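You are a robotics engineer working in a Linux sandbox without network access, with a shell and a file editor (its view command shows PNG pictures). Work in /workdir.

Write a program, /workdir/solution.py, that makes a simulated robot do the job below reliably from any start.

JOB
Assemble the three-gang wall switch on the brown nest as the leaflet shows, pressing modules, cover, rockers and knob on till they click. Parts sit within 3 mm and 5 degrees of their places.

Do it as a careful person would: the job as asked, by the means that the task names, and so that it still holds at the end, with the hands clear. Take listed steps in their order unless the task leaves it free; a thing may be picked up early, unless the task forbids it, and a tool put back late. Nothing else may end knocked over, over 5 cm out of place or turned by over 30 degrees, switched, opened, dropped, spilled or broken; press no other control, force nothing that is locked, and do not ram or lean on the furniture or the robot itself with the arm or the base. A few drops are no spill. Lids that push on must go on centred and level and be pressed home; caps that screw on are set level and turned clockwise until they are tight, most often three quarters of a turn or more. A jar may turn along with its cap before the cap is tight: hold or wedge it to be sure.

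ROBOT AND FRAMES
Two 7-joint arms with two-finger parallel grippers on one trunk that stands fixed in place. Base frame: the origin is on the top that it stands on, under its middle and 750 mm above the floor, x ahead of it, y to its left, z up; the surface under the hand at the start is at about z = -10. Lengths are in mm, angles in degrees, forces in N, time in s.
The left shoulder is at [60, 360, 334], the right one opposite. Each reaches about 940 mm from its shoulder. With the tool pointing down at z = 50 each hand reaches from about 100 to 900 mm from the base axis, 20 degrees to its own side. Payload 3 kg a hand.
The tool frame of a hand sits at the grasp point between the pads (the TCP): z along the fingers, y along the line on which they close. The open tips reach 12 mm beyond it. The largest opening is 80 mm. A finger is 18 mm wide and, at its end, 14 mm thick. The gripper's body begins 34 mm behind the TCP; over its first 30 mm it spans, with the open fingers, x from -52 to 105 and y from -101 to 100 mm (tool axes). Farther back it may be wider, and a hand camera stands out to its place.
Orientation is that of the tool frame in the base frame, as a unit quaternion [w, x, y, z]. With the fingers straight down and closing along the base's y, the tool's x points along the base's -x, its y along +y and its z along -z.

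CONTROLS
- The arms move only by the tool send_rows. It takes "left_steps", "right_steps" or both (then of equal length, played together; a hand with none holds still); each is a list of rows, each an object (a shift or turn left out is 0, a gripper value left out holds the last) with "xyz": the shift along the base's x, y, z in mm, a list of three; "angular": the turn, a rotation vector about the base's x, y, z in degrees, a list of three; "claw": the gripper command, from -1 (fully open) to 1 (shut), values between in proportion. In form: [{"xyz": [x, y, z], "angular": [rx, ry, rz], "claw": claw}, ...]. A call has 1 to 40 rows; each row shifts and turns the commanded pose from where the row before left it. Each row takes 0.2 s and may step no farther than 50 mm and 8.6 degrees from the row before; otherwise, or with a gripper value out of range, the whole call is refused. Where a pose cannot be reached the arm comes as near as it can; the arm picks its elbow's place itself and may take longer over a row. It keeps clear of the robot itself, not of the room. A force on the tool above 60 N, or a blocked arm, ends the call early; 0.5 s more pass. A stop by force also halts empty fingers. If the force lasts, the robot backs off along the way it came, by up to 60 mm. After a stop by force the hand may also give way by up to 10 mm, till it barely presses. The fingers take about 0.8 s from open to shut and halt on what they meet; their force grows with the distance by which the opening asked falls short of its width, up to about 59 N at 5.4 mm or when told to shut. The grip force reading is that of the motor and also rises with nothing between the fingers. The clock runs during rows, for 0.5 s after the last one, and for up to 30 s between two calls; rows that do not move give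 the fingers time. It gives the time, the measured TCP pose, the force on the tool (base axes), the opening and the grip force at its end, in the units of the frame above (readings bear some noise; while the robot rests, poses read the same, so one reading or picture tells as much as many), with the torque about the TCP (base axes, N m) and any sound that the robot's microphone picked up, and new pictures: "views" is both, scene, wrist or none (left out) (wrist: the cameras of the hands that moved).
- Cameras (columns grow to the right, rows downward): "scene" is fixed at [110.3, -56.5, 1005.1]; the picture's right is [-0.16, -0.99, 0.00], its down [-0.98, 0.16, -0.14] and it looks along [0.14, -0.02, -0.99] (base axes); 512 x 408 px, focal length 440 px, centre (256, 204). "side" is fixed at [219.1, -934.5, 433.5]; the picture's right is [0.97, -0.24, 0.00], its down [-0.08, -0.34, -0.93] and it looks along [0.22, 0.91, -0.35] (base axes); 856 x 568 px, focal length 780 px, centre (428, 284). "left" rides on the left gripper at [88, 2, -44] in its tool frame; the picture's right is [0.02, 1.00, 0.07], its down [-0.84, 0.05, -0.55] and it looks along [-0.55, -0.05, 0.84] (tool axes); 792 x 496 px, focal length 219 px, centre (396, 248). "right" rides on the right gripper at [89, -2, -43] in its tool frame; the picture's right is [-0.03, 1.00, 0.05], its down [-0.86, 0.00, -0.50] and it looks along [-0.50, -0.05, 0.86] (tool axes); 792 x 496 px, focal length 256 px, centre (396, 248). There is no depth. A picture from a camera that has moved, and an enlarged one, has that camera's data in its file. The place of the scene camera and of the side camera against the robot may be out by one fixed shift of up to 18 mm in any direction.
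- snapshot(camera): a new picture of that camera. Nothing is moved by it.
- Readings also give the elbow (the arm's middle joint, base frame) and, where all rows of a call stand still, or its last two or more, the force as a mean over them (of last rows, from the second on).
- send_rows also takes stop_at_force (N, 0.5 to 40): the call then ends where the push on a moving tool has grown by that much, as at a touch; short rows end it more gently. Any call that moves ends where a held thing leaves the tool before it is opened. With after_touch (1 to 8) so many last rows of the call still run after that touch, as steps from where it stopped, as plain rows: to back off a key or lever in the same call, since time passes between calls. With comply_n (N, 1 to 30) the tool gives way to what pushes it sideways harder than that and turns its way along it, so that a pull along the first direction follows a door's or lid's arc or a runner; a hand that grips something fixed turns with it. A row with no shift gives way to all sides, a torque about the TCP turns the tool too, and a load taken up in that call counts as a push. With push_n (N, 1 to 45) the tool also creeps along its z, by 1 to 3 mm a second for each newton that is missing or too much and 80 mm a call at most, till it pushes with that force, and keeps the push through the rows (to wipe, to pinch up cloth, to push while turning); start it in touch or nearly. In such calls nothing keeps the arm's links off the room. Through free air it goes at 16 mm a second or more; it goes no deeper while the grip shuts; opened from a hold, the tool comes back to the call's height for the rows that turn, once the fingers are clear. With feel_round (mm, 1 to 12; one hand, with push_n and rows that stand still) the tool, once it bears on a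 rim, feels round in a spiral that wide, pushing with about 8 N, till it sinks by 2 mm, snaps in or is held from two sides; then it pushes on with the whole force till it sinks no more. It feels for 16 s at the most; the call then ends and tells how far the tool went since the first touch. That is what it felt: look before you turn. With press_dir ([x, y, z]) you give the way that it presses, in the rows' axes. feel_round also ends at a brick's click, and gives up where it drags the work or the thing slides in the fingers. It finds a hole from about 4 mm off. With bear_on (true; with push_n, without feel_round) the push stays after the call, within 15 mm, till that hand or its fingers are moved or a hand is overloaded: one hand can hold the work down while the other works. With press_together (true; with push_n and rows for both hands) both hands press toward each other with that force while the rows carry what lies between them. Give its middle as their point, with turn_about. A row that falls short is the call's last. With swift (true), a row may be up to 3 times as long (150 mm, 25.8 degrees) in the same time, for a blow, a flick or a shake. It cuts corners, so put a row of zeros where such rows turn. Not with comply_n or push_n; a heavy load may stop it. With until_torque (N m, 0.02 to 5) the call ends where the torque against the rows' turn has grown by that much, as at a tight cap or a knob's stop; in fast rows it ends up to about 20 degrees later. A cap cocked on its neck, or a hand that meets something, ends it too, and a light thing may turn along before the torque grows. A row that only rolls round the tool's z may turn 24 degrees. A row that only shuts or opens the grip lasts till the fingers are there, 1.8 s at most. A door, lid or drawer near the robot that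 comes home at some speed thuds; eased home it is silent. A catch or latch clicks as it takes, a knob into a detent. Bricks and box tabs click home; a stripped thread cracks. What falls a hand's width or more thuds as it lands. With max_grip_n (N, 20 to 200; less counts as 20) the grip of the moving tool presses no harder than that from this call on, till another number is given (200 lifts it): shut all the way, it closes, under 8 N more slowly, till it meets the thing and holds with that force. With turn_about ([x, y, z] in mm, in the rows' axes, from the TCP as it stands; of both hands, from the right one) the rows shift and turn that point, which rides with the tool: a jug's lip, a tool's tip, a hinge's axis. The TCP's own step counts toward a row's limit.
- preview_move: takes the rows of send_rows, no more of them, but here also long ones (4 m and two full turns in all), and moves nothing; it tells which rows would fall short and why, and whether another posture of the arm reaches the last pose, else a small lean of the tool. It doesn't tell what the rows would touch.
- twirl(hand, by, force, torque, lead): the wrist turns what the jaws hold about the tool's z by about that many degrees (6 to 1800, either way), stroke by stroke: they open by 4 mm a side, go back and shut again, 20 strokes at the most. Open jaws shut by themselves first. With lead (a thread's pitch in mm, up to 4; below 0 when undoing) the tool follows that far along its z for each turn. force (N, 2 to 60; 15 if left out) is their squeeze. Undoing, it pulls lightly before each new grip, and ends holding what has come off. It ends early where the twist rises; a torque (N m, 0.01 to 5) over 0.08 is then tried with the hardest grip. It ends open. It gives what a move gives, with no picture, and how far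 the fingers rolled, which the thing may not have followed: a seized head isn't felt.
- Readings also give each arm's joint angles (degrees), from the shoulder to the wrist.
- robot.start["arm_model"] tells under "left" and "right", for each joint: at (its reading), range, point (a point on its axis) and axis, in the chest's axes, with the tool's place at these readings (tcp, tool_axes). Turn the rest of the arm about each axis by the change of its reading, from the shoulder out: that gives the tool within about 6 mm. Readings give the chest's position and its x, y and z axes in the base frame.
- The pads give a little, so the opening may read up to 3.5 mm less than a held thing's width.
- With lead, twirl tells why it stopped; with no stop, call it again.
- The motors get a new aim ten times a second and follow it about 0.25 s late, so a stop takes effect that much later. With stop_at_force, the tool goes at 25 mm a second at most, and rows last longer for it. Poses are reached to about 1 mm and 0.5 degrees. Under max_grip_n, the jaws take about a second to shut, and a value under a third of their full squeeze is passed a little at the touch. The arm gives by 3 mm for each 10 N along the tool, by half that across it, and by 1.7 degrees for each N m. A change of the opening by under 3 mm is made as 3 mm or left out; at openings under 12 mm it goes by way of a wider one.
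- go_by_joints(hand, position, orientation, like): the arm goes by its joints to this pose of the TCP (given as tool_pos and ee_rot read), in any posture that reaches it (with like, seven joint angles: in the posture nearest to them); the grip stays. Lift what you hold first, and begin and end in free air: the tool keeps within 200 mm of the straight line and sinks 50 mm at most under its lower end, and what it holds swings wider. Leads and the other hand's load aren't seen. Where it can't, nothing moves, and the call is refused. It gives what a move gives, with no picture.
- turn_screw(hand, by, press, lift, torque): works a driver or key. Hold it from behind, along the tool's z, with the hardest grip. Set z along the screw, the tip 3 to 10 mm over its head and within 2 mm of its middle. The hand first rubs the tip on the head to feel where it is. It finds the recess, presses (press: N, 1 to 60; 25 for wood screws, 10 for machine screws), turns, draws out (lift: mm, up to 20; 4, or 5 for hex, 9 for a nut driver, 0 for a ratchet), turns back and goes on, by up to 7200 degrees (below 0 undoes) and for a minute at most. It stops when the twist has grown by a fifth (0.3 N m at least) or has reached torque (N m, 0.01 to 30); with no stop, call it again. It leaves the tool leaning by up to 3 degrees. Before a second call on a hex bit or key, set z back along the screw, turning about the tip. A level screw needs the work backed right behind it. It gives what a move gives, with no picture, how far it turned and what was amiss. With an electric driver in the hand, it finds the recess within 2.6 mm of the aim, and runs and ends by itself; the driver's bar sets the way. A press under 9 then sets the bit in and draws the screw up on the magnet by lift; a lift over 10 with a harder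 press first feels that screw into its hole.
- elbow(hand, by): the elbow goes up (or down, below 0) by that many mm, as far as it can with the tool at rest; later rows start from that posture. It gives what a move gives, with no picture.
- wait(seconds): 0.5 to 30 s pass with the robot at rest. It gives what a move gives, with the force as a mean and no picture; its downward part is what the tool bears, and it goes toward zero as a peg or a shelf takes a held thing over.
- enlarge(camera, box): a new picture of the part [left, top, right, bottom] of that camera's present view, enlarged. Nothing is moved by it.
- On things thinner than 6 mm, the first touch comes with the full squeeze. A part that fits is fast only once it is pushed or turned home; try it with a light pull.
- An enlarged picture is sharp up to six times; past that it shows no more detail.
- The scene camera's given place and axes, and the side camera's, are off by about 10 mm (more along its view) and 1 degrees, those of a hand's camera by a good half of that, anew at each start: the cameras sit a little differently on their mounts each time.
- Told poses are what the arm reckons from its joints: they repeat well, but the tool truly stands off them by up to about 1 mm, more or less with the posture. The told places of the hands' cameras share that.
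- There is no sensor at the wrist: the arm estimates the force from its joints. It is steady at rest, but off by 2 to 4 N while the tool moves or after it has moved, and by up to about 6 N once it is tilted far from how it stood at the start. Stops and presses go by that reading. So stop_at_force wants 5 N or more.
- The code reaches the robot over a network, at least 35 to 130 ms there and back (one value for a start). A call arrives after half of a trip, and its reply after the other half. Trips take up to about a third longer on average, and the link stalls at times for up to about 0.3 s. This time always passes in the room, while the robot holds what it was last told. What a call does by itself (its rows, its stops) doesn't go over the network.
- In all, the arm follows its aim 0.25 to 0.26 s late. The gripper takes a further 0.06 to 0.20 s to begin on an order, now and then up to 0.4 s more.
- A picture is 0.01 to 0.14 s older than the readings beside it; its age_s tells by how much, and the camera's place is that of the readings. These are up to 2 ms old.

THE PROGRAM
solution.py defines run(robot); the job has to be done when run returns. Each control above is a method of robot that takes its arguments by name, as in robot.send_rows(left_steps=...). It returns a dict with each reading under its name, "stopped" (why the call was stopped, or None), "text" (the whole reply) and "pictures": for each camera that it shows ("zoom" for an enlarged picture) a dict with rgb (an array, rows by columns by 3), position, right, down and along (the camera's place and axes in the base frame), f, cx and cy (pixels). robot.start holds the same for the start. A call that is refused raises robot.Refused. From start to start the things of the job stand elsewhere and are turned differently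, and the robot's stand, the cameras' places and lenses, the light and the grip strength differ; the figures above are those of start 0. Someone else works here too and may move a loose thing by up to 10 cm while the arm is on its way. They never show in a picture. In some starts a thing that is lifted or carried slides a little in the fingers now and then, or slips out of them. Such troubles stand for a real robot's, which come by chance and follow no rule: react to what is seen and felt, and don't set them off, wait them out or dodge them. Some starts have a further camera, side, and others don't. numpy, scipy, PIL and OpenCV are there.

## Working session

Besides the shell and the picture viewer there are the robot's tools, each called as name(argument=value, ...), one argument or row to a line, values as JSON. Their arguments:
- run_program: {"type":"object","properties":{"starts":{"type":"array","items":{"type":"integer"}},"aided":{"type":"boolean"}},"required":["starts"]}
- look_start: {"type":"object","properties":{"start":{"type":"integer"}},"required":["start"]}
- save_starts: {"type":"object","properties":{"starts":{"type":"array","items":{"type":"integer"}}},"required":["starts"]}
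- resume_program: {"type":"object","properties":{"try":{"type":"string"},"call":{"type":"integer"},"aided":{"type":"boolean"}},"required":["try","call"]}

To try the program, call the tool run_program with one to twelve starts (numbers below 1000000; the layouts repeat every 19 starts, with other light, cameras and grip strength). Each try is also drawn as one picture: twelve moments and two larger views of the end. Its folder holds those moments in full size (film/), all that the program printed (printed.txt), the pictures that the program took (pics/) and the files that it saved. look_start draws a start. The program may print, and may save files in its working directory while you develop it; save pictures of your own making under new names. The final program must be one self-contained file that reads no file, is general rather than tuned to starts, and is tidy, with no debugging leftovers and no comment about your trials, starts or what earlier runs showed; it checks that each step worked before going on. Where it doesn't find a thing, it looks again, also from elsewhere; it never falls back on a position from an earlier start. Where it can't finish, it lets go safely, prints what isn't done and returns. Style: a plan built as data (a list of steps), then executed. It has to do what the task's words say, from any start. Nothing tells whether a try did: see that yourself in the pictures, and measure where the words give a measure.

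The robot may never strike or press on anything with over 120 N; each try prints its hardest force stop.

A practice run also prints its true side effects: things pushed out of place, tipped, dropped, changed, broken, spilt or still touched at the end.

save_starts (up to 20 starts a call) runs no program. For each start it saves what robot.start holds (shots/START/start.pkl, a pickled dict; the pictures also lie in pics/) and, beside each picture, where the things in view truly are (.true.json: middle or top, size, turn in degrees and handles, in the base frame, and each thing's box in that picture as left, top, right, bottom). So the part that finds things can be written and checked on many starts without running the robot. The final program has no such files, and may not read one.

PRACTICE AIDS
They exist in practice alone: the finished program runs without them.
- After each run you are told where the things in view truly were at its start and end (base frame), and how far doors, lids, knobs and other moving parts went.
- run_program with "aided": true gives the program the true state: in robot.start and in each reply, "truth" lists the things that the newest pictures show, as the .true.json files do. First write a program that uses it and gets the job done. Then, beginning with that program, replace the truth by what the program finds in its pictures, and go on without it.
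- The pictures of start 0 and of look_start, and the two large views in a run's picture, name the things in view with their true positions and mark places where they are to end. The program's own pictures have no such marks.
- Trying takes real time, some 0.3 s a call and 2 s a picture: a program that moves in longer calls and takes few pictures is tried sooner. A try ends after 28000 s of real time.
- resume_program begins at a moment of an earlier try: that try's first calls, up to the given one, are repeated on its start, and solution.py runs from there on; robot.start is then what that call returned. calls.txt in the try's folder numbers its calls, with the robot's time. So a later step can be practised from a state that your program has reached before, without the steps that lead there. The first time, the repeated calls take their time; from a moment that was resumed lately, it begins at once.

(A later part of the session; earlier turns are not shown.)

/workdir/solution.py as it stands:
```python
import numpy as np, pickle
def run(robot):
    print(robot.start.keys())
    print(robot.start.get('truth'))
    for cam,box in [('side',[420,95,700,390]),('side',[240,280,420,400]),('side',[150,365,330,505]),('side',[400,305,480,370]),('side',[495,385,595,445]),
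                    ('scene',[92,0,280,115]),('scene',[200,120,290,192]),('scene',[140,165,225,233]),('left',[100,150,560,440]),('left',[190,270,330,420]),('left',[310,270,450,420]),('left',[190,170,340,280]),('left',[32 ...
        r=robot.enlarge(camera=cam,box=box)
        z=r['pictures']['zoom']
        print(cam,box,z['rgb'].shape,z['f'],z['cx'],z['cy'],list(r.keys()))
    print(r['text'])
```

run_program(
  starts=[0],
  aided=true,
)

```text
start 0: the program ran to its end; ended at 1 s after 13 calls; force stops 0; side effects: none; picture: runs/002_start0/film.png
truly, at the start (base frame, mm): grid frame middle [268.0, 83.0, 5.0], turned -84.0 degrees; light switch module middle [226.0, -328.0, 0.0], turned 81.0 degrees; dimmer module middle [471.0, -25.0, 1.0], turned -121.0 degrees; heater switch module middle [538.0, -270.0, 0.0], turned 139.0 degrees; cover frame middle [167.0, -153.0, -5.0], turned 119.0 degrees; white rocker middle [490.0, -249.0, -5.0], turned -18.0 degrees; red rocker middle [437.0, -72.0, -5.0], turned -44.0 degrees; dimmer knob middle [159.0, -267.0, -3.0], turned 29.0 degrees; boxed wall switch middle [651.0, -420.0, 88.0], turned -54.0 degrees; switch leaflet middle [629.0, 34.0, 125.0], turned -82.0 degrees; boxed wall switch middle [653.0, -419.0, 49.0], turned -57.0 degrees; boxed wall switch middle [654.0, -418.0, 10.0], turned -60.0 degrees; switch bench bin middle [625.0, 350.0, 20.0], turned -83.0 degrees
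truly, at the end (base frame, mm): grid frame middle [268.0, 83.0, 5.0], turned -84.0 degrees; light switch module middle [226.0, -328.0, 0.0], turned 81.0 degrees; dimmer module middle [471.0, -25.0, 1.0], turned -121.0 degrees; heater switch module middle [538.0, -270.0, 0.0], turned 139.0 degrees; cover frame middle [167.0, -153.0, -5.0], turned 119.0 degrees; white rocker middle [490.0, -249.0, -5.0], turned -18.0 degrees; red rocker middle [437.0, -72.0, -5.0], turned -44.0 degrees; dimmer knob middle [159.0, -267.0, -3.0], turned 29.0 degrees; boxed wall switch middle [651.0, -420.0, 88.0], turned -54.0 degrees; switch leaflet middle [629.0, 34.0, 125.0], turned -82.0 degrees; boxed wall switch middle [653.0, -419.0, 49.0], turned -57.0 degrees; boxed wall switch middle [654.0, -418.0, 10.0], turned -60.0 degrees; switch bench bin middle [625.0, 350.0, 20.0], turned -83.0 degrees
': [426.0, 195.0, 269.0], 'yaw': -82.0, 'tilt': 0, 'foot_top_z': [-10.0, 259.0]}, {'name': 'boxed wall switch', 'centre': [653.0, -419.0, 49.0], 'size': [89.0, 89.0, 39.0], 'yaw': -57.0, 'tilt': 0, 'foot_top_z': [29.0, 68.0]}, {'name': 'boxed wall switch', 'centre': [654.0, -418.0, 10.0], 'size': [89.0, 89.0, 39.0], 'yaw': -60.0, 'tilt': 0, 'foot_top_z': [-10.0, 29.0]}, {'name': 'switch bench bin', 'centre': [625.0, 350.0, 20.0], 'size': [160.0, 120.0, 60.0], 'yaw': -83.0, 'tilt': 0, 'foot_top_z': [-10.0, 50.0]}]
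side [420, 95, 700, 390] (568, 856, 3) 1502.4 173.8 363.9 ['stopped', 'text', '1.93 times; it has an f, cx and cy of its own', 'truth', 'pictures']
side [240, 280, 420, 400] (568, 856, 3) 3693.3 891.9 18.9 ['stopped', 'text', '4.73 times; it has an f, cx and cy of its own', 'truth', 'pictures']
side [150, 365, 330, 505] (568, 856, 3) 3165.7 1190.7 -328.6 ['stopped', 'text', '4.06 times; it has an f, cx and cy of its own', 'truth', 'pictures']
side [400, 305, 480, 370] (568, 856, 3) 6818.5 323.1 -183.5 ['stopped', 'text', '8.74 times; it has an f, cx and cy of its own', 'truth', 'pictures']
side [495, 385, 595, 445] (568, 856, 3) 6679.2 -573.5 -837.4 ['stopped', 'text', '8.56 times; it has an f, cx and cy of its own', 'truth', 'pictures']
scene [92, 0, 280, 115] (408, 512, 3) 1197.7 446.6 555.6 ['stopped', 'text', '2.72 times; it has an f, cx and cy of its own', 'truth', 'pictures']
scene [200, 120, 290, 192] (408, 512, 3) 2492.2 318.3 476.0 ['stopped', 'text', '5.67 times; it has an f, cx and cy of its own', 'truth', 'pictures']
scene [140, 165, 225, 233] (408, 512, 3) 2638.8 697.0 234.0 ['stopped', 'text', '6.00 times; it has an f, cx and cy of its own', 'truth', 'pictures']
left [100, 150, 560, 440] (496, 792, 3) 374.2 508.9 167.6 ['stopped', 'text', '1.71 times; it has an f, cx and cy of its own', 'truth', 'pictures']
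left [190, 270, 330, 420] (496, 792, 3) 723.4 845.7 -72.7 ['stopped', 'text', '3.31 times; it has an f, cx and cy of its own', 'truth', 'pictures']
left [310, 270, 450, 420] (496, 792, 3) 723.4 448.9 -72.7 ['stopped', 'text', '3.31 times; it has an f, cx and cy of its own', 'truth', 'pictures']
left [190, 170, 340, 280] (496, 792, 3) 986.5 986.7 351.7 ['stopped', 'text', '4.51 times; it has an f, cx and cy of its own', 'truth', 'pictures']
left [320, 150, 530, 275] (496, 792, 3) 825.1 286.6 381.9 ['stopped', 'text', '3.77 times; it has an f, cx and cy of its own', 'truth', 'pictures']
3.77 times; it has an f, cx and cy of its own
```

```bash
cd /workdir && ls runs runs/002_start0 runs/002_start0/pics; cat runs/002_start0/calls.txt | head; head -c 600 runs/002_start0/printed.txt
```

```text
runs:
002_start0

runs/002_start0:
calls.txt
film
film.png
pics
printed.txt
solution.py

runs/002_start0/pics:
000_left.json
000_left.png
000_right.json
000_right.png
000_scene.json
000_scene.png
000_side.json
000_side.png
001_zoom.json
001_zoom.png
002_zoom.json
002_zoom.png
003_zoom.json
003_zoom.png
004_zoom.json
004_zoom.png
005_zoom.json
005_zoom.png
006_zoom.json
006_zoom.png
007_zoom.json
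007_zoom.png
008_zoom.json
008_zoom.png
009_zoom.json
009_zoom.png
010_zoom.json
010_zoom.png
011_zoom.json
011_zoom.png
012_zoom.json
012_zoom.png
013_zoom.json
013_zoom.png
1 0.1 s enlarge
2 0.2 s enlarge
3 0.2 s enlarge
4 0.3 s enlarge
5 0.4 s enlarge
6 0.5 s enlarge
7 0.5 s enlarge
8 0.6 s enlarge
9 0.6 s enlarge
10 0.7 s enlarge
dict_keys(['stopped', 'text', 'clock', 'left_tool_pos', 'left_ee_rot', 'left_ft_force', 'left_torque', 'left_width', 'left_finger_force', 'left_joint angles', 'left_elbow', 'right_tool_pos', 'right_ee_rot', 'right_ft_force', 'right_torque', 'right_width', 'right_finger_force', 'right_joint angles', 'right_elbow', 'chest position', 'chest axes', 'truth', 'pictures', 'arm_model'])
[{'name': 'grid frame', 'centre': [268.0, 83.0, 5.0], 'size': [74.0, 74.0, 5.0], 'yaw': -84.0, 'tilt': 0, 'foot_top_z': [2.0, 7.0]}, {'name': 'light switch module', 'centre': [226.0, -328.0, 0.0], 'size': [21.0, 45.0, 
```

View /workdir/runs/002_start0/pics/001_zoom.png

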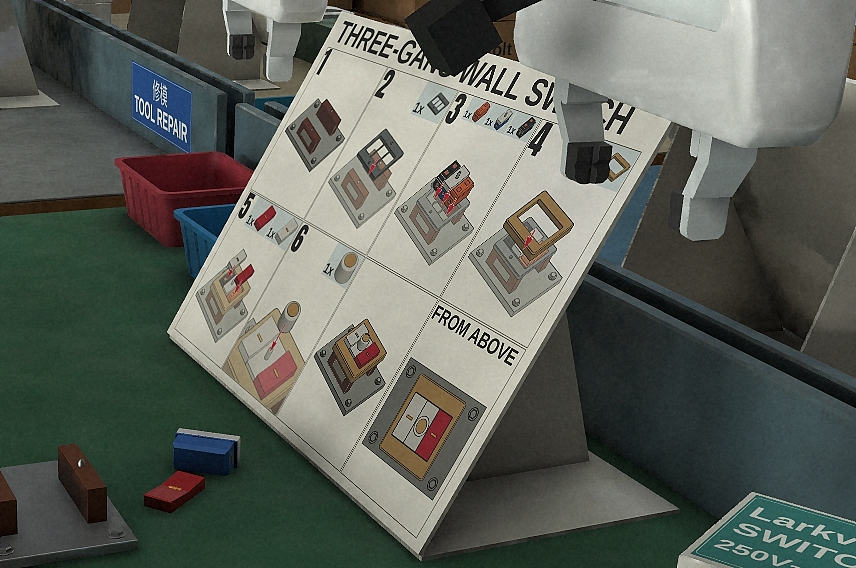

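View /workdir/runs/002_start0/pics/002_zoom.png

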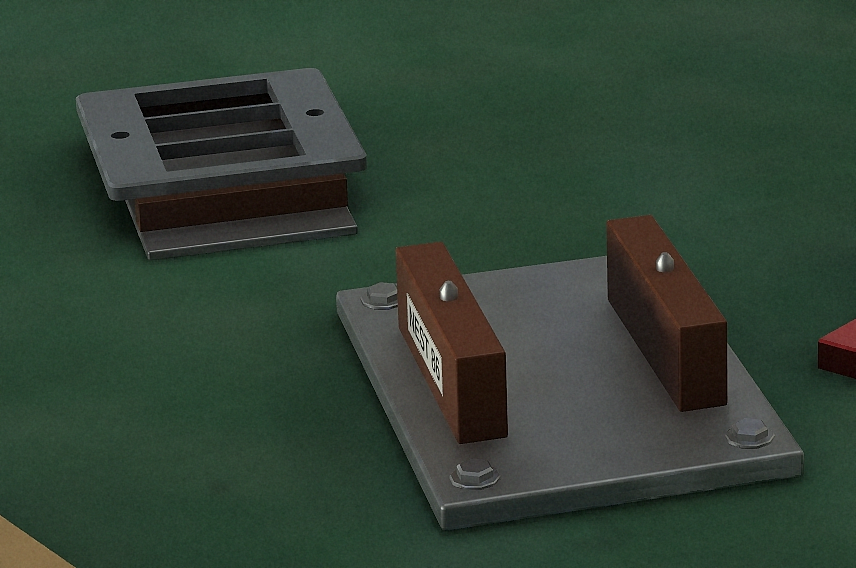

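View /workdir/runs/002_start0/pics/003_zoom.png

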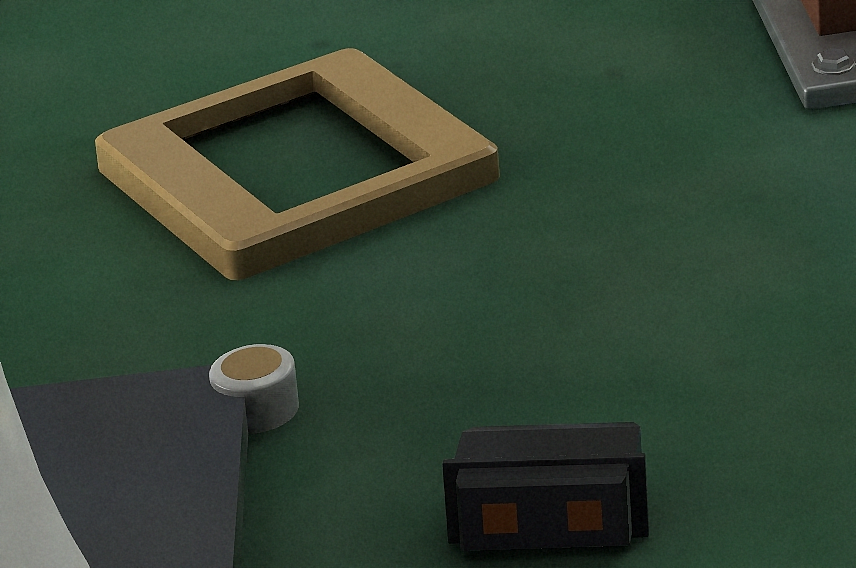

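View /workdir/runs/002_start0/pics/005_zoom.png

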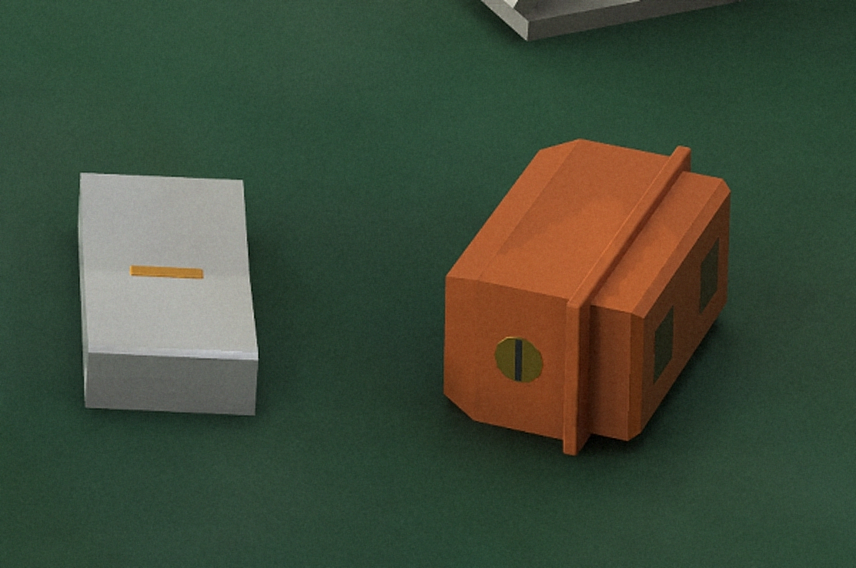

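```bash
cd /workdir && cat > mont.py <<'EOF'
import sys
from PIL import Image, ImageDraw
def mont(files,out,cols=2,w=None,rot=0,label=True):
    ims=[(Image.open(f).convert('RGB') if isinstance(f,str) else Image.fromarray(f)) for f in files]
    if rot: ims=[i.rotate(rot,expand=True) for i in ims]
    if w: ims=[i.resize((w,int(i.height*w/i.width)),Image.LANCZOS) for i in ims]
    W=max(i.width for i in ims);H=max(i.height for i in ims)
    rows=(len(ims)+cols-1)//cols
    M=Image.new('RGB',(W*cols,H*rows))
    d=ImageDraw.Draw(M)
    for k,i in enumerate(ims):
        M.paste(i,((k%cols)*W,(k//cols)*H))
        if label is True and isinstance(files[k],str): d.text(((k%cols)*W+3,(k//cols)*H+3),files[k].split('/')[-1],fill=(255,255,0))
        elif isinstance(label,list): d.text(((k%cols)*W+3,(k//cols)*H+3),label[k],fill=(255,255,0))
    M.save(out)
if __name__=='__main__':
    out,cols,w,rot=sys.argv[1],int(sys.argv[2]),int(sys.argv[3]),int(sys.argv[4])
    mont(sys.argv[5:],out,cols,w or None,rot)
EOF
python3 mont.py v/a.png 2 0 180 runs/002_start0/pics/01[0-3]_zoom.png
```

```text
(no output)
```

View /workdir/v/a.png

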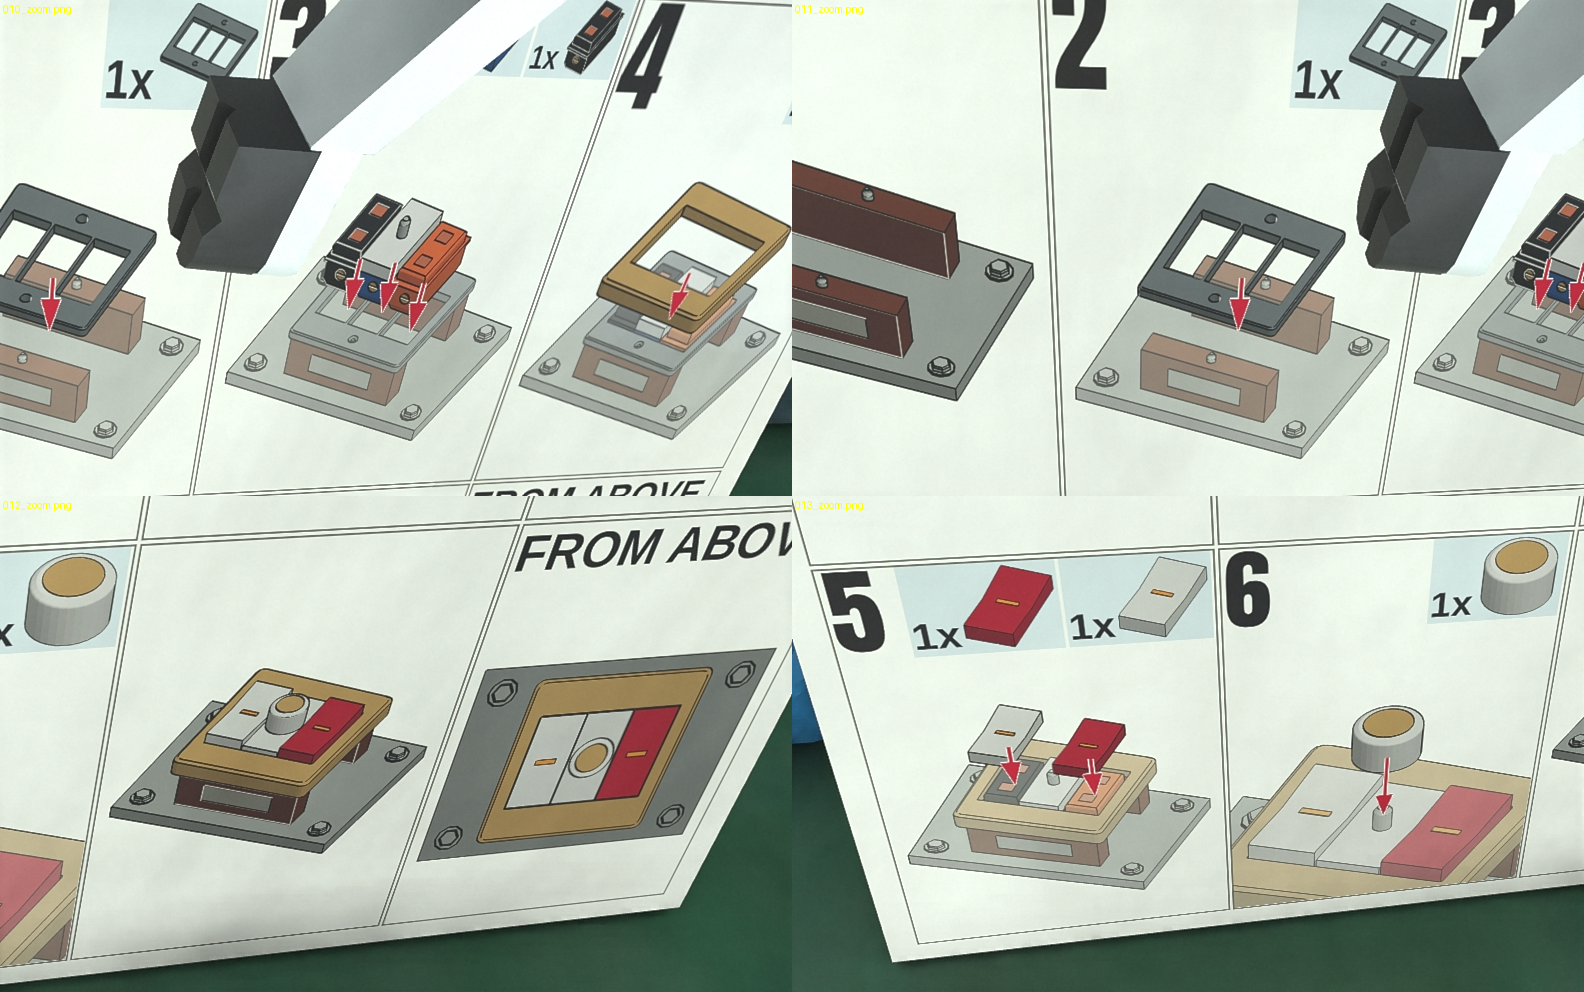

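```bash
cd /workdir && python3 -c "
import json,glob,pickle
import numpy as np
from scipy.spatial.transform import Rotation as R
np.set_printoptions(precision=2,suppress=True)
for i in range(19):
    T={}
    for f in sorted(glob.glob(f'shots/{i}/pics/*.true.json')):
        for t in json.load(open(f))['things']:
            T[t['name']]=t
    s=pickle.load(open(f'shots/{i}/start.pkl','rb'))
    o=''
    for h in ['left','right']:
        q=s[h+'_ee_rot'];Rt=R.from_quat(q[1:]+q[:1]).as_matrix();p=s['pictures'][h]
        o+=f\" {(Rt.T@(p['position']-s[h+'_tool_pos'])).round(0)} {Rt.T@p['along']}\"
    print(i,[[int(a) for a in T[k]['size']] for k in ['grid frame','cover frame','dimmer module','red rocker','dimmer knob','switch leaflet']],T['cover frame']['foot_top_z'][0],o)
"
python3 - <<'EOF'
import sys; sys.path.insert(0,'/workdir')
from mont import mont
import numpy as np
from PIL import Image
mont([np.array(Image.open(f'/workdir/shots/{i}/pics/000_right.png').convert('RGB'))[290:,130:680] for i in range(18)],'/workdir/v/a.png',3,500)
EOF
```

```text
0 [[74, 74, 5], [80, 80, 10], [21, 45, 35], [21, 45, 8], [20, 20, 13], [426, 195, 269]] -10.0  [ 89.   2. -45.] [-0.55 -0.05  0.84] [ 89.  -2. -44.] [-0.5  -0.05  0.86]
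1 [[75, 75, 5], [80, 80, 10], [21, 45, 35], [21, 45, 8], [20, 20, 13], [417, 191, 263]] -8.0  [ 90.  -6. -45.] [-0.56 -0.06  0.83] [ 91.   4. -44.] [-0.63  0.05  0.78]
2 [[77, 77, 5], [83, 83, 11], [22, 46, 37], [22, 46, 9], [20, 20, 13], [394, 181, 249]] -7.0  [ 90.   2. -43.] [-0.58 -0.07  0.81] [ 89.  -5. -46.] [-0.57 -0.01  0.82]
3 [[74, 74, 5], [80, 80, 10], [21, 44, 35], [21, 44, 8], [19, 19, 13], [419, 192, 265]] -9.0  [ 92.   5. -48.] [-0.52 -0.02  0.85] [ 89.   4. -41.] [-0.54  0.03  0.84]
4 [[78, 78, 5], [84, 84, 11], [22, 47, 37], [22, 47, 9], [20, 20, 14], [421, 193, 266]] -1.0  [ 82.   5. -43.] [-0.63  0.    0.78] [ 91.  -5. -43.] [-0.53 -0.05  0.85]
5 [[76, 76, 5], [81, 81, 10], [21, 45, 36], [21, 45, 9], [20, 20, 13], [438, 201, 277]] -1.0  [ 92.   3. -46.] [-0.55  0.04  0.84] [ 90.  -5. -46.] [-0.5  -0.01  0.87]
6 [[79, 79, 5], [85, 85, 11], [22, 48, 38], [22, 48, 9], [21, 21, 14], [427, 196, 270]] -10.0  [ 89.   3. -46.] [-0.62  0.06  0.78] [ 89.   3. -47.] [-0.51 -0.06  0.86]
7 [[77, 77, 5], [82, 82, 11], [21, 46, 36], [21, 46, 9], [20, 20, 13], [447, 205, 282]] -1.0  [ 88.   3. -45.] [-0.61 -0.03  0.79] [ 91.  -5. -43.] [-0.52  0.04  0.85]
8 [[75, 75, 5], [81, 81, 10], [21, 45, 36], [21, 45, 8], [20, 20, 13], [451, 207, 285]] -1.0  [ 84.  -2. -43.] [-0.52 -0.04  0.85] [ 86.   7. -42.] [-0.52  0.03  0.86]
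9 [[77, 77, 5], [83, 83, 11], [22, 46, 37], [22, 46, 9], [20, 20, 14], [389, 178, 246]] -6.0  [ 89.   4. -44.] [-0.59  0.02  0.81] [ 91.   3. -46.] [-0.49  0.01  0.87]
10 [[77, 77, 5], [82, 82, 11], [21, 46, 36], [21, 46, 9], [20, 20, 13], [437, 200, 276]] -6.0  [ 90.  -2. -46.] [-0.57 -0.04  0.82] [ 93.  -3. -48.] [-0.56  0.05  0.83]
11 [[77, 77, 5], [83, 83, 11], [22, 46, 37], [22, 46, 9], [20, 20, 14], [399, 183, 252]] -7.0  [ 84.   1. -43.] [-0.52 -0.05  0.85] [ 90.   1. -44.] [-0.57 -0.01  0.82]
12 [[74, 74, 5], [80, 80, 10], [21, 44, 35], [21, 44, 8], [19, 19, 13], [442, 203, 279]] -3.0  [ 87.   3. -43.] [-0.58  0.05  0.81] [ 84.   5. -43.] [-0.53  0.01  0.85]
13 [[78, 78, 5], [84, 84, 11], [22, 47, 37], [22, 47, 9], [20, 20, 14], [390, 179, 246]] -4.0  [ 89.   3. -46.] [-0.6   0.06  0.8 ] [ 83.  -2. -44.] [-0.6  -0.01  0.8 ]
14 [[77, 77, 5], [83, 83, 11], [22, 46, 37], [22, 46, 9], [20, 20, 14], [409, 188, 258]] -2.0  [ 87.   2. -46.] [-0.5  -0.03  0.87] [ 90.   1. -41.] [-0.63 -0.03  0.78]
15 [[80, 80, 5], [86, 86, 11], [22, 48, 38], [22, 48, 9], [21, 21, 14], [446, 205, 282]] -8.0  [ 87.   3. -45.] [-0.57  0.04  0.82] [ 88.   3. -42.] [-0.62  0.01  0.79]
16 [[76, 76, 5], [81, 81, 10], [21, 45, 36], [21, 45, 9], [20, 20, 13], [425, 195, 269]] 0.0  [ 86.  -0. -47.] [-0.59 -0.04  0.8 ] [ 90.   6. -42.] [-0.56  0.01  0.83]
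17 [[75, 75, 5], [81, 81, 10], [21, 45, 36], [21, 45, 8], [20, 20, 13], [396, 182, 250]] -4.0  [ 86.  -6. -43.] [-0.59 -0.06  0.81] [ 94.   5. -47.] [-0.58  0.05  0.81]
18 [[77, 77, 5], [83, 83, 11], [22, 46, 37], [22, 46, 9], [20, 20, 14], [437, 200, 276]] -10.0  [ 91.  -4. -44.] [-0.61 -0.03  0.79] [ 86.   4. -44.] [-0.56 -0.03  0.83]
```

View /workdir/v/a.png

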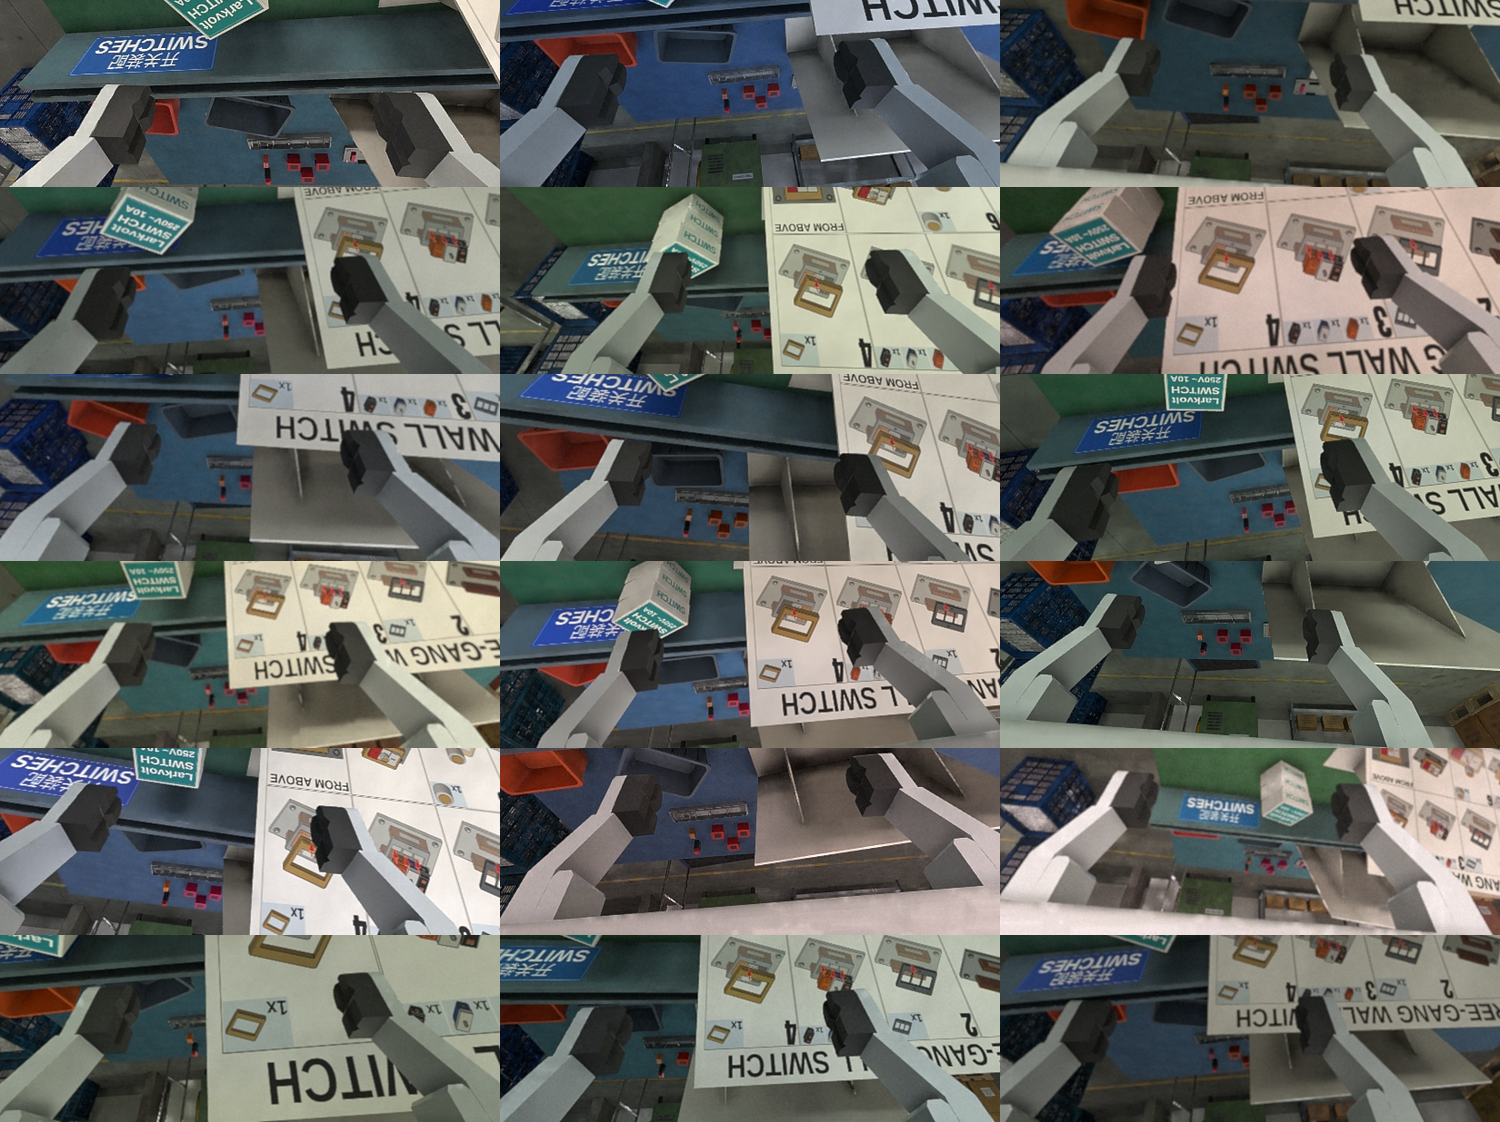

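```bash
cd /workdir && cat > devlib.py <<'EOF'
import numpy as np, pickle, time
from scipy.spatial.transform import Rotation as Rot
np.set_printoptions(precision=2,suppress=True,linewidth=200)
def rq(q): return Rot.from_quat([q[1],q[2],q[3],q[0]]).as_matrix()
def rv(v): return Rot.from_rotvec(np.asarray(v,float),degrees=True).as_matrix()
DOWN=np.diag([-1.,1,-1])
def ori(yaw=0,tilt=0,roll=0): return rv([0,0,yaw])@DOWN@rv([0,tilt,0])@rv([roll,0,0])
class Dev:
    def __init__(s,robot):
        s.r=robot; s.last=robot.start; s.log=[]; s.n=0
    def pose(s,h): return np.array(s.last[h+'_tool_pos']),rq(s.last[h+'_ee_rot'])
    def rows(s,h,p,R,step=40,ang=8):
        p0,R0=s.pose(h)
        d=np.asarray(p,float)-p0; w=Rot.from_matrix(R@R0.T).as_rotvec(degrees=True)
        n=int(max(1,np.ceil(np.linalg.norm(d)/step),np.ceil(np.linalg.norm(w)/ang)))
        return [dict(xyz=(d/n).tolist(),angular=(w/n).tolist()) for _ in range(n)]
    def send(s,h,rows,**kw):
        for i in range(0,len(rows),40):
            s.last=s.r.send_rows(**{h+'_steps':rows[i:i+40]},**kw); s.n+=1
            if s.last['stopped']: print('STOP',s.last['stopped']); break
        return s.last
    def go(s,h,p,R=None,claw=None,step=40,ang=8,**kw):
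        if R is None: R=s.pose(h)[1]
        rows=s.rows(h,p,R,step,ang)
        if claw is not None: rows[0]['claw']=claw
        s.send(h,rows,**kw)
        p1,R1=s.pose(h)
        print('go',h,np.array(p),'err',p1-p,Rot.from_matrix(R1@R.T).as_rotvec(degrees=True),'F',s.last[h+'_ft_force'],'w',s.last[h+'_width'],'q',s.last[h+'_joint angles'],'t',s.last['clock'])
    def grip(s,h,w,**kw):
        s.send(h,[dict(claw=float(1-w/40)),{},{}],**kw)
        print('grip',w,s.last[h+'_width'],s.last[h+'_finger_force'])
    def shot(s,cam,tag,pt=None,rad=None,box=None):
        if pt is None and box is None:
            r=s.r.snapshot(camera=cam); p=r['pictures'][cam]; s.cam=getattr(s,'cam',{}); s.cam[cam]=p
        else:
            if box is None:
                c=s.camera(cam); d=np.asarray(pt,float)-c['position']; z=d@c['along']
                u=c['cx']+c['f']*(d@c['right'])/z; v=c['cy']+c['f']*(d@c['down'])/z; a=c['f']*rad/z
                H,W=c['rgb'].shape[:2]
                box=[int(max(0,u-a)),int(max(0,v-a)),int(min(W,u+a)),int(min(H,v+a))]
            r=s.r.enlarge(camera=cam,box=box); p=r['pictures']['zoom']
        s.n+=1
        s.log.append(dict(tag=tag,cam=cam,pic=p,box=box,read={k:v for k,v in s.last.items() if k not in('pictures','arm_model')}))
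        return r
    def camera(s,cam):
        c=dict(s.r.start['pictures'][cam])
        if cam in('left','right'):
            p0=np.array(s.r.start[cam+'_tool_pos']);R0=rq(s.r.start[cam+'_ee_rot']);p,R=s.pose(cam);M=R@R0.T
            c['position']=p+M@(c['position']-p0)
            for k in('right','down','along'): c[k]=M@c[k]
        return c
    def save(s): pickle.dump(s.log,open('log.pkl','wb'))
EOF
cat > exp1.py <<'EOF'
def run(robot):
    d=Dev(robot)
    r=robot.preview_move(right_steps=[dict(xyz=[-420,100,-250])]); print(r)
    d.go('left',[400,330,340],ori(0))
    print(d.last['text'])
    d.go('right',[400,-330,300],ori(0))
    d.go('right',[380,-330,60],ori(180))
    for w in (80,50,20,0):
        d.grip('right',w)
        r=d.shot('right',f'f{w}')
        p,R=d.pose('right')
        for sg in((-1,1) if w>20 else (0,)):
            d.shot('right',f'f{w}_{sg}',p+R@[0,sg*(w/2+8),-5],28)
    print(r['text'])
    d.go('right',[330,-150,200],ori(0))
    d.grip('right',50)
    d.shot('side','hand')
    d.go('left',[330,170,230],ori(-90,60))
    d.shot('left','hand')
    d.shot('left','handz',[320,-150,260],110)
    d.shot('left','handz2',[330,-150,215],45)
    d.go('right',[330,-150,200],ori(-90))
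    d.shot('left','hand')
    d.shot('left','handz',[330,-150,260],110)
    d.shot('left','handz2',[330,-150,215],45)
    d.save()
EOF
cat devlib.py exp1.py > solution.py
```

```text
(no output)
```

run_program(
  starts=[0],
)

```text
start 0: the program crashed; ended at 26 s after 24 calls; force stops 0; side effects: none; picture: runs/003_start0/film.png
truly, at the start (base frame, mm): grid frame middle [268.0, 83.0, 5.0], turned -84.0 degrees; light switch module middle [226.0, -328.0, 0.0], turned 81.0 degrees; dimmer module middle [471.0, -25.0, 1.0], turned -121.0 degrees; heater switch module middle [538.0, -270.0, 0.0], turned 139.0 degrees; cover frame middle [167.0, -153.0, -5.0], turned 119.0 degrees; white rocker middle [490.0, -249.0, -5.0], turned -18.0 degrees; red rocker middle [437.0, -72.0, -5.0], turned -44.0 degrees; dimmer knob middle [159.0, -267.0, -3.0], turned 29.0 degrees; boxed wall switch middle [651.0, -420.0, 88.0], turned -54.0 degrees; switch leaflet middle [629.0, 34.0, 125.0], turned -82.0 degrees; boxed wall switch middle [653.0, -419.0, 49.0], turned -57.0 degrees; boxed wall switch middle [654.0, -418.0, 10.0], turned -60.0 degrees; switch bench bin middle [625.0, 350.0, 20.0], turned -83.0 degrees
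truly, at the end (base frame, mm): grid frame middle [268.0, 83.0, 5.0], turned -84.0 degrees; light switch module middle [226.0, -328.0, 0.0], turned 81.0 degrees; dimmer module middle [471.0, -25.0, 1.0], turned -121.0 degrees; heater switch module middle [538.0, -270.0, 0.0], turned 139.0 degrees; cover frame middle [167.0, -153.0, -5.0], turned 119.0 degrees; white rocker middle [490.0, -249.0, -5.0], turned -18.0 degrees; red rocker middle [437.0, -72.0, -5.0], turned -44.0 degrees; dimmer knob middle [159.0, -267.0, -3.0], turned 29.0 degrees; switch leaflet middle [629.0, 34.0, 125.0], turned -82.0 degrees; switch bench bin middle [625.0, 350.0, 20.0], turned -83.0 degrees; boxed wall switch middle [651.0, -420.0, 88.0], turned -54.0 degrees; boxed wall switch middle [653.0, -419.0, 49.0], turned -57.0 degrees
the last pose from here)', 'right hand would fall short': 'row 1 (row 1: joint 4 at its end (1 is at the shoulder); short by 200.0 mm and 0.0 degrees; no clear posture reaches the last pose from here)', 'pictures': {}}
go left [400 330 340] err [ 0.  -0.4 -0.5] [-0.23 -0.23  0.  ] F [0.1, -0.8, 0.2] w 80.0 q [37.1, -43.4, -28.6, 152.3, -20.6, 68.5, 23.2] t 2.0
clock: 2.0
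left_tool_pos: [400.0, 329.6, 339.5]
left_ee_rot: [0.002, 0.0, 1.0, -0.002]
left_ft_force: [0.1, -0.8, 0.2]
left_torque: [0.1, -0.19, -0.14]
left_width: 80.0
left_finger_force: 0.1
left_joint angles: [37.1, -43.4, -28.6, 152.3, -20.6, 68.5, 23.2]
left_elbow: [-48.0, 490.8, 613.0]
right_tool_pos: [568.9, -371.3, 272.8]
right_ee_rot: [0.001, -0.001, 1.0, 0.0]
right_ft_force: [-0.6, 0.3, -0.7]
right_torque: [-0.03, -0.12, 0.12]
right_width: 80.0
right_finger_force: 0.0
right_joint angles: [-1.0, -2.5, -0.2, 130.9, 0.0, 51.6, -1.3]
right_elbow: [128.9, -362.0, 653.2]
left joints allow a turn about the tool's z of: [270.0, -170.0]
chest position: [0.2, 0.1, 334.0]
chest axes: [[1.0, 0.0001, 0.0], [-0.0001, 1.0, 0.0], [0.0, 0.0, 1.0]]
go right [ 400 -330  300] err [-0.6 -0.3 -0.4] [-0.11 -0.23  0.11] F [-0.2, -1.1, -0.8] w 80.0 q [2.0, -35.7, 3.0, 157.6, 1.9, 58.0, 3.4] t 3.7
go right [ 380 -330   60] err [ 1.2 -0.2  1.3] [ 0.23 -0.57 -0.23] F [0.2, 0.0, -1.0] w 80.0 q [30.8, 6.0, -19.8, 168.2, 20.3, 5.9, -188.8] t 8.9
grip 80 80.0 0.1
grip 50 49.9 0.1
grip 20 20.0 0.0
grip 0 0.0 45.2
taken
go right [ 330 -150  200] err [ 1.  -0.4 -1.1] [ 0.11 -0.11 -0.23] F [0.5, -1.8, -1.0] w 0.0 q [29.9, -23.3, 9.0, 165.0, 5.7, 38.1, 33.9] t 20.5
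grip 50 49.9 0.1
go left [330 170 230] err [2.1 4.4 4.1] [-1.32 -1.33  2.13] F [1.9, -0.4, -2.5] w 80.0 q [64.1, 1.1, -11.1, 138.2, -29.8, 93.3, -21.1] t 25.5
Traceback (most recent call last):
  File "solution.py", line 72, in run
    d.shot('left','handz',[320,-150,260],110)
    ~~~~~~^^^^^^^^^^^^^^^^^^^^^^^^^^^^^^^^^^^
  File "solution.py", line 41, in shot
    r=s.r.enlarge(camera=cam,box=box); p=r['pictures']['zoom']
Refused: 848 is not a number from 0 to 792
```

```bash
cd /workdir && sed -i 's/\[330,170,230\],ori(-90,60)/[330,90,270],ori(-90,-55)/' exp1.py && sed -i "s/    d.shot('left','hand')/    d.send('left',[{},{}]);d.shot('left','hand')/" exp1.py && cat devlib.py exp1.py > solution.py
```

```text
(no output)
```

run_program(
  starts=[0],
  aided=true,
)

```text
start 0: the program ran to its end; ended at 30 s after 31 calls; force stops 0; side effects: none; picture: runs/004_start0/film.png
truly, at the start (base frame, mm): grid frame middle [268.0, 83.0, 5.0], turned -84.0 degrees; light switch module middle [226.0, -328.0, 0.0], turned 81.0 degrees; dimmer module middle [471.0, -25.0, 1.0], turned -121.0 degrees; heater switch module middle [538.0, -270.0, 0.0], turned 139.0 degrees; cover frame middle [167.0, -153.0, -5.0], turned 119.0 degrees; white rocker middle [490.0, -249.0, -5.0], turned -18.0 degrees; red rocker middle [437.0, -72.0, -5.0], turned -44.0 degrees; dimmer knob middle [159.0, -267.0, -3.0], turned 29.0 degrees; boxed wall switch middle [651.0, -420.0, 88.0], turned -54.0 degrees; switch leaflet middle [629.0, 34.0, 125.0], turned -82.0 degrees; boxed wall switch middle [653.0, -419.0, 49.0], turned -57.0 degrees; boxed wall switch middle [654.0, -418.0, 10.0], turned -60.0 degrees; switch bench bin middle [625.0, 350.0, 20.0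], turned -83.0 degrees
truly, at the end (base frame, mm): grid frame middle [268.0, 83.0, 5.0], turned -84.0 degrees; light switch module middle [226.0, -328.0, 0.0], turned 81.0 degrees; dimmer module middle [471.0, -25.0, 1.0], turned -121.0 degrees; heater switch module middle [538.0, -270.0, 0.0], turned 139.0 degrees; cover frame middle [167.0, -153.0, -5.0], turned 119.0 degrees; white rocker middle [490.0, -249.0, -5.0], turned -18.0 degrees; red rocker middle [437.0, -72.0, -5.0], turned -44.0 degrees; dimmer knob middle [159.0, -267.0, -3.0], turned 29.0 degrees; switch leaflet middle [629.0, 34.0, 125.0], turned -82.0 degrees; boxed wall switch middle [651.0, -420.0, 88.0], turned -54.0 degrees; boxed wall switch middle [653.0, -419.0, 49.0], turned -57.0 degrees
 29.0, 'tilt': 0, 'foot_top_z': [-10.0, 3.0]}, {'name': 'boxed wall switch', 'centre': [651.0, -420.0, 88.0], 'size': [89.0, 89.0, 39.0], 'yaw': -54.0, 'tilt': 0, 'foot_top_z': [68.0, 107.0]}, {'name': 'switch leaflet', 'centre': [629.0, 34.0, 125.0], 'size': [426.0, 195.0, 269.0], 'yaw': -82.0, 'tilt': 0, 'foot_top_z': [-10.0, 259.0]}, {'name': 'boxed wall switch', 'centre': [653.0, -419.0, 49.0], 'size': [89.0, 89.0, 39.0], 'yaw': -57.0, 'tilt': 0, 'foot_top_z': [29.0, 68.0]}, {'name': 'boxed wall switch', 'centre': [654.0, -418.0, 10.0], 'size': [89.0, 89.0, 39.0], 'yaw': -60.0, 'tilt': 0, 'foot_top_z': [-10.0, 29.0]}, {'name': 'switch bench bin', 'centre': [625.0, 350.0, 20.0], 'size': [160.0, 120.0, 60.0], 'yaw': -83.0, 'tilt': 0, 'foot_top_z': [-10.0, 50.0]}], 'pictures': {}}
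go left [400 330 340] err [ 0.  -0.4 -0.5] [-0.23 -0.23  0.  ] F [0.1, -0.8, 0.2] w 80.0 q [37.1, -43.4, -28.6, 152.3, -20.6, 68.5, 23.2] t 2.0
clock: 2.0
left_tool_pos: [400.0, 329.6, 339.5]
left_ee_rot: [0.002, 0.0, 1.0, -0.002]
left_ft_force: [0.1, -0.8, 0.2]
left_torque: [0.1, -0.19, -0.14]
left_width: 80.0
left_finger_force: 0.1
left_joint angles: [37.1, -43.4, -28.6, 152.3, -20.6, 68.5, 23.2]
left_elbow: [-48.0, 490.8, 613.0]
right_tool_pos: [568.9, -371.3, 272.8]
right_ee_rot: [0.001, -0.001, 1.0, 0.0]
right_ft_force: [-0.6, 0.3, -0.7]
right_torque: [-0.03, -0.12, 0.12]
right_width: 80.0
right_finger_force: 0.0
right_joint angles: [-1.0, -2.5, -0.2, 130.9, 0.0, 51.6, -1.3]
right_elbow: [128.9, -362.0, 653.2]
left joints allow a turn about the tool's z of: [270.0, -170.0]
chest position: [0.2, 0.1, 334.0]
chest axes: [[1.0, 0.0001, 0.0], [-0.0001, 1.0, 0.0], [0.0, 0.0, 1.0]]
go right [ 400 -330  300] err [-0.6 -0.3 -0.4] [-0.11 -0.23  0.11] F [-0.2, -1.1, -0.8] w 80.0 q [2.0, -35.7, 3.0, 157.6, 1.9, 58.0, 3.4] t 3.7
go right [ 380 -330   60] err [ 1.2 -0.2  1.3] [ 0.23 -0.57 -0.23] F [0.2, 0.0, -1.0] w 80.0 q [30.8, 6.0, -19.8, 168.2, 20.3, 5.9, -188.8] t 8.9
grip 80 80.0 0.1
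grip 50 49.9 0.1
grip 20 20.0 0.0
grip 0 0.0 45.2
taken
go right [ 330 -150  200] err [ 1.  -0.7 -1.6] [0.34 0.   0.23] F [0.0, -1.5, -1.6] w 0.0 q [29.9, -23.2, 8.9, 165.0, 6.0, 38.0, 33.2] t 20.4
grip 50 49.9 0.1
go left [330  90 270] err [-0.1  0.5 -0.8] [-0.2  -0.04 -0.25] F [0.2, 2.1, 4.6] w 80.0 q [90.8, -63.8, -84.1, 172.0, -46.0, 12.0, -38.5] t 25.2
go right [ 330 -150  200] err [0.1 0.4 0.3] [ 0.24  0.08 -0.16] F [-1.3, 0.2, -1.4] w 49.9 q [15.5, -25.3, 25.6, 164.4, 17.0, 39.8, 115.8] t 29.3
```

```bash
cd /workdir && ls runs/004_start0 runs/004_start0/pics | tr '\n' ' ' && python3 - <<'EOF'
import pickle
from mont import mont
L=pickle.load(open('runs/004_start0/log.pkl','rb'))
for i,l in enumerate(L): print(i,l['tag'],l['box'],l['pic']['f'])
mont([L[i]['pic']['rgb'] for i in (0,1,2,4,7,9)],'v/a.png',2,700)
mont([L[i]['pic']['rgb'] for i in (10,11,12,13,15,16)],'v/b.png',2,700)
EOF
```

```text
runs/004_start0: calls.txt film film.png log.pkl pics printed.txt solution.py  runs/004_start0/pics: 000_left.json 000_left.png 000_right.json 000_right.png 000_scene.json 000_scene.png 000_side.json 000_side.png 007_right.json 007_right.png 008_zoom.json 008_zoom.png 009_zoom.json 009_zoom.png 011_right.json 011_right.png 012_zoom.json 012_zoom.png 013_zoom.json 013_zoom.png 015_right.json 015_right.png 016_zoom.json 016_zoom.png 019_right.json 019_right.png 020_zoom.json 020_zoom.png 024_side.json 024_side.png 028_left.json 028_left.png 029_zoom.json 029_zoom.png 030_zoom.json 030_zoom.png 033_left.json 033_left.png 034_zoom.json 034_zoom.png 035_zoom.json 035_zoom.png 0 f80 None 256.2
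1 f80_-1 [176, 342, 354, 496] 825.2
2 f80_1 [486, 348, 677, 496] 858.7
3 f50 None 256.2
4 f50_-1 [222, 343, 402, 496] 830.6
5 f50_1 [435, 347, 623, 496] 852.9
6 f20 None 256.2
7 f20_0 [326, 345, 510, 496] 841.6
8 f0 None 256.2
9 f0_0 [326, 345, 510, 496] 841.6
10 hand None 780.3
11 hand None 218.8
12 handz [323, 205, 469, 352] 738.2
13 handz2 [374, 219, 434, 279] 1808.5
14 hand None 218.8
15 handz [329, 206, 476, 353] 738.2
16 handz2 [374, 219, 434, 279] 1808.5
```

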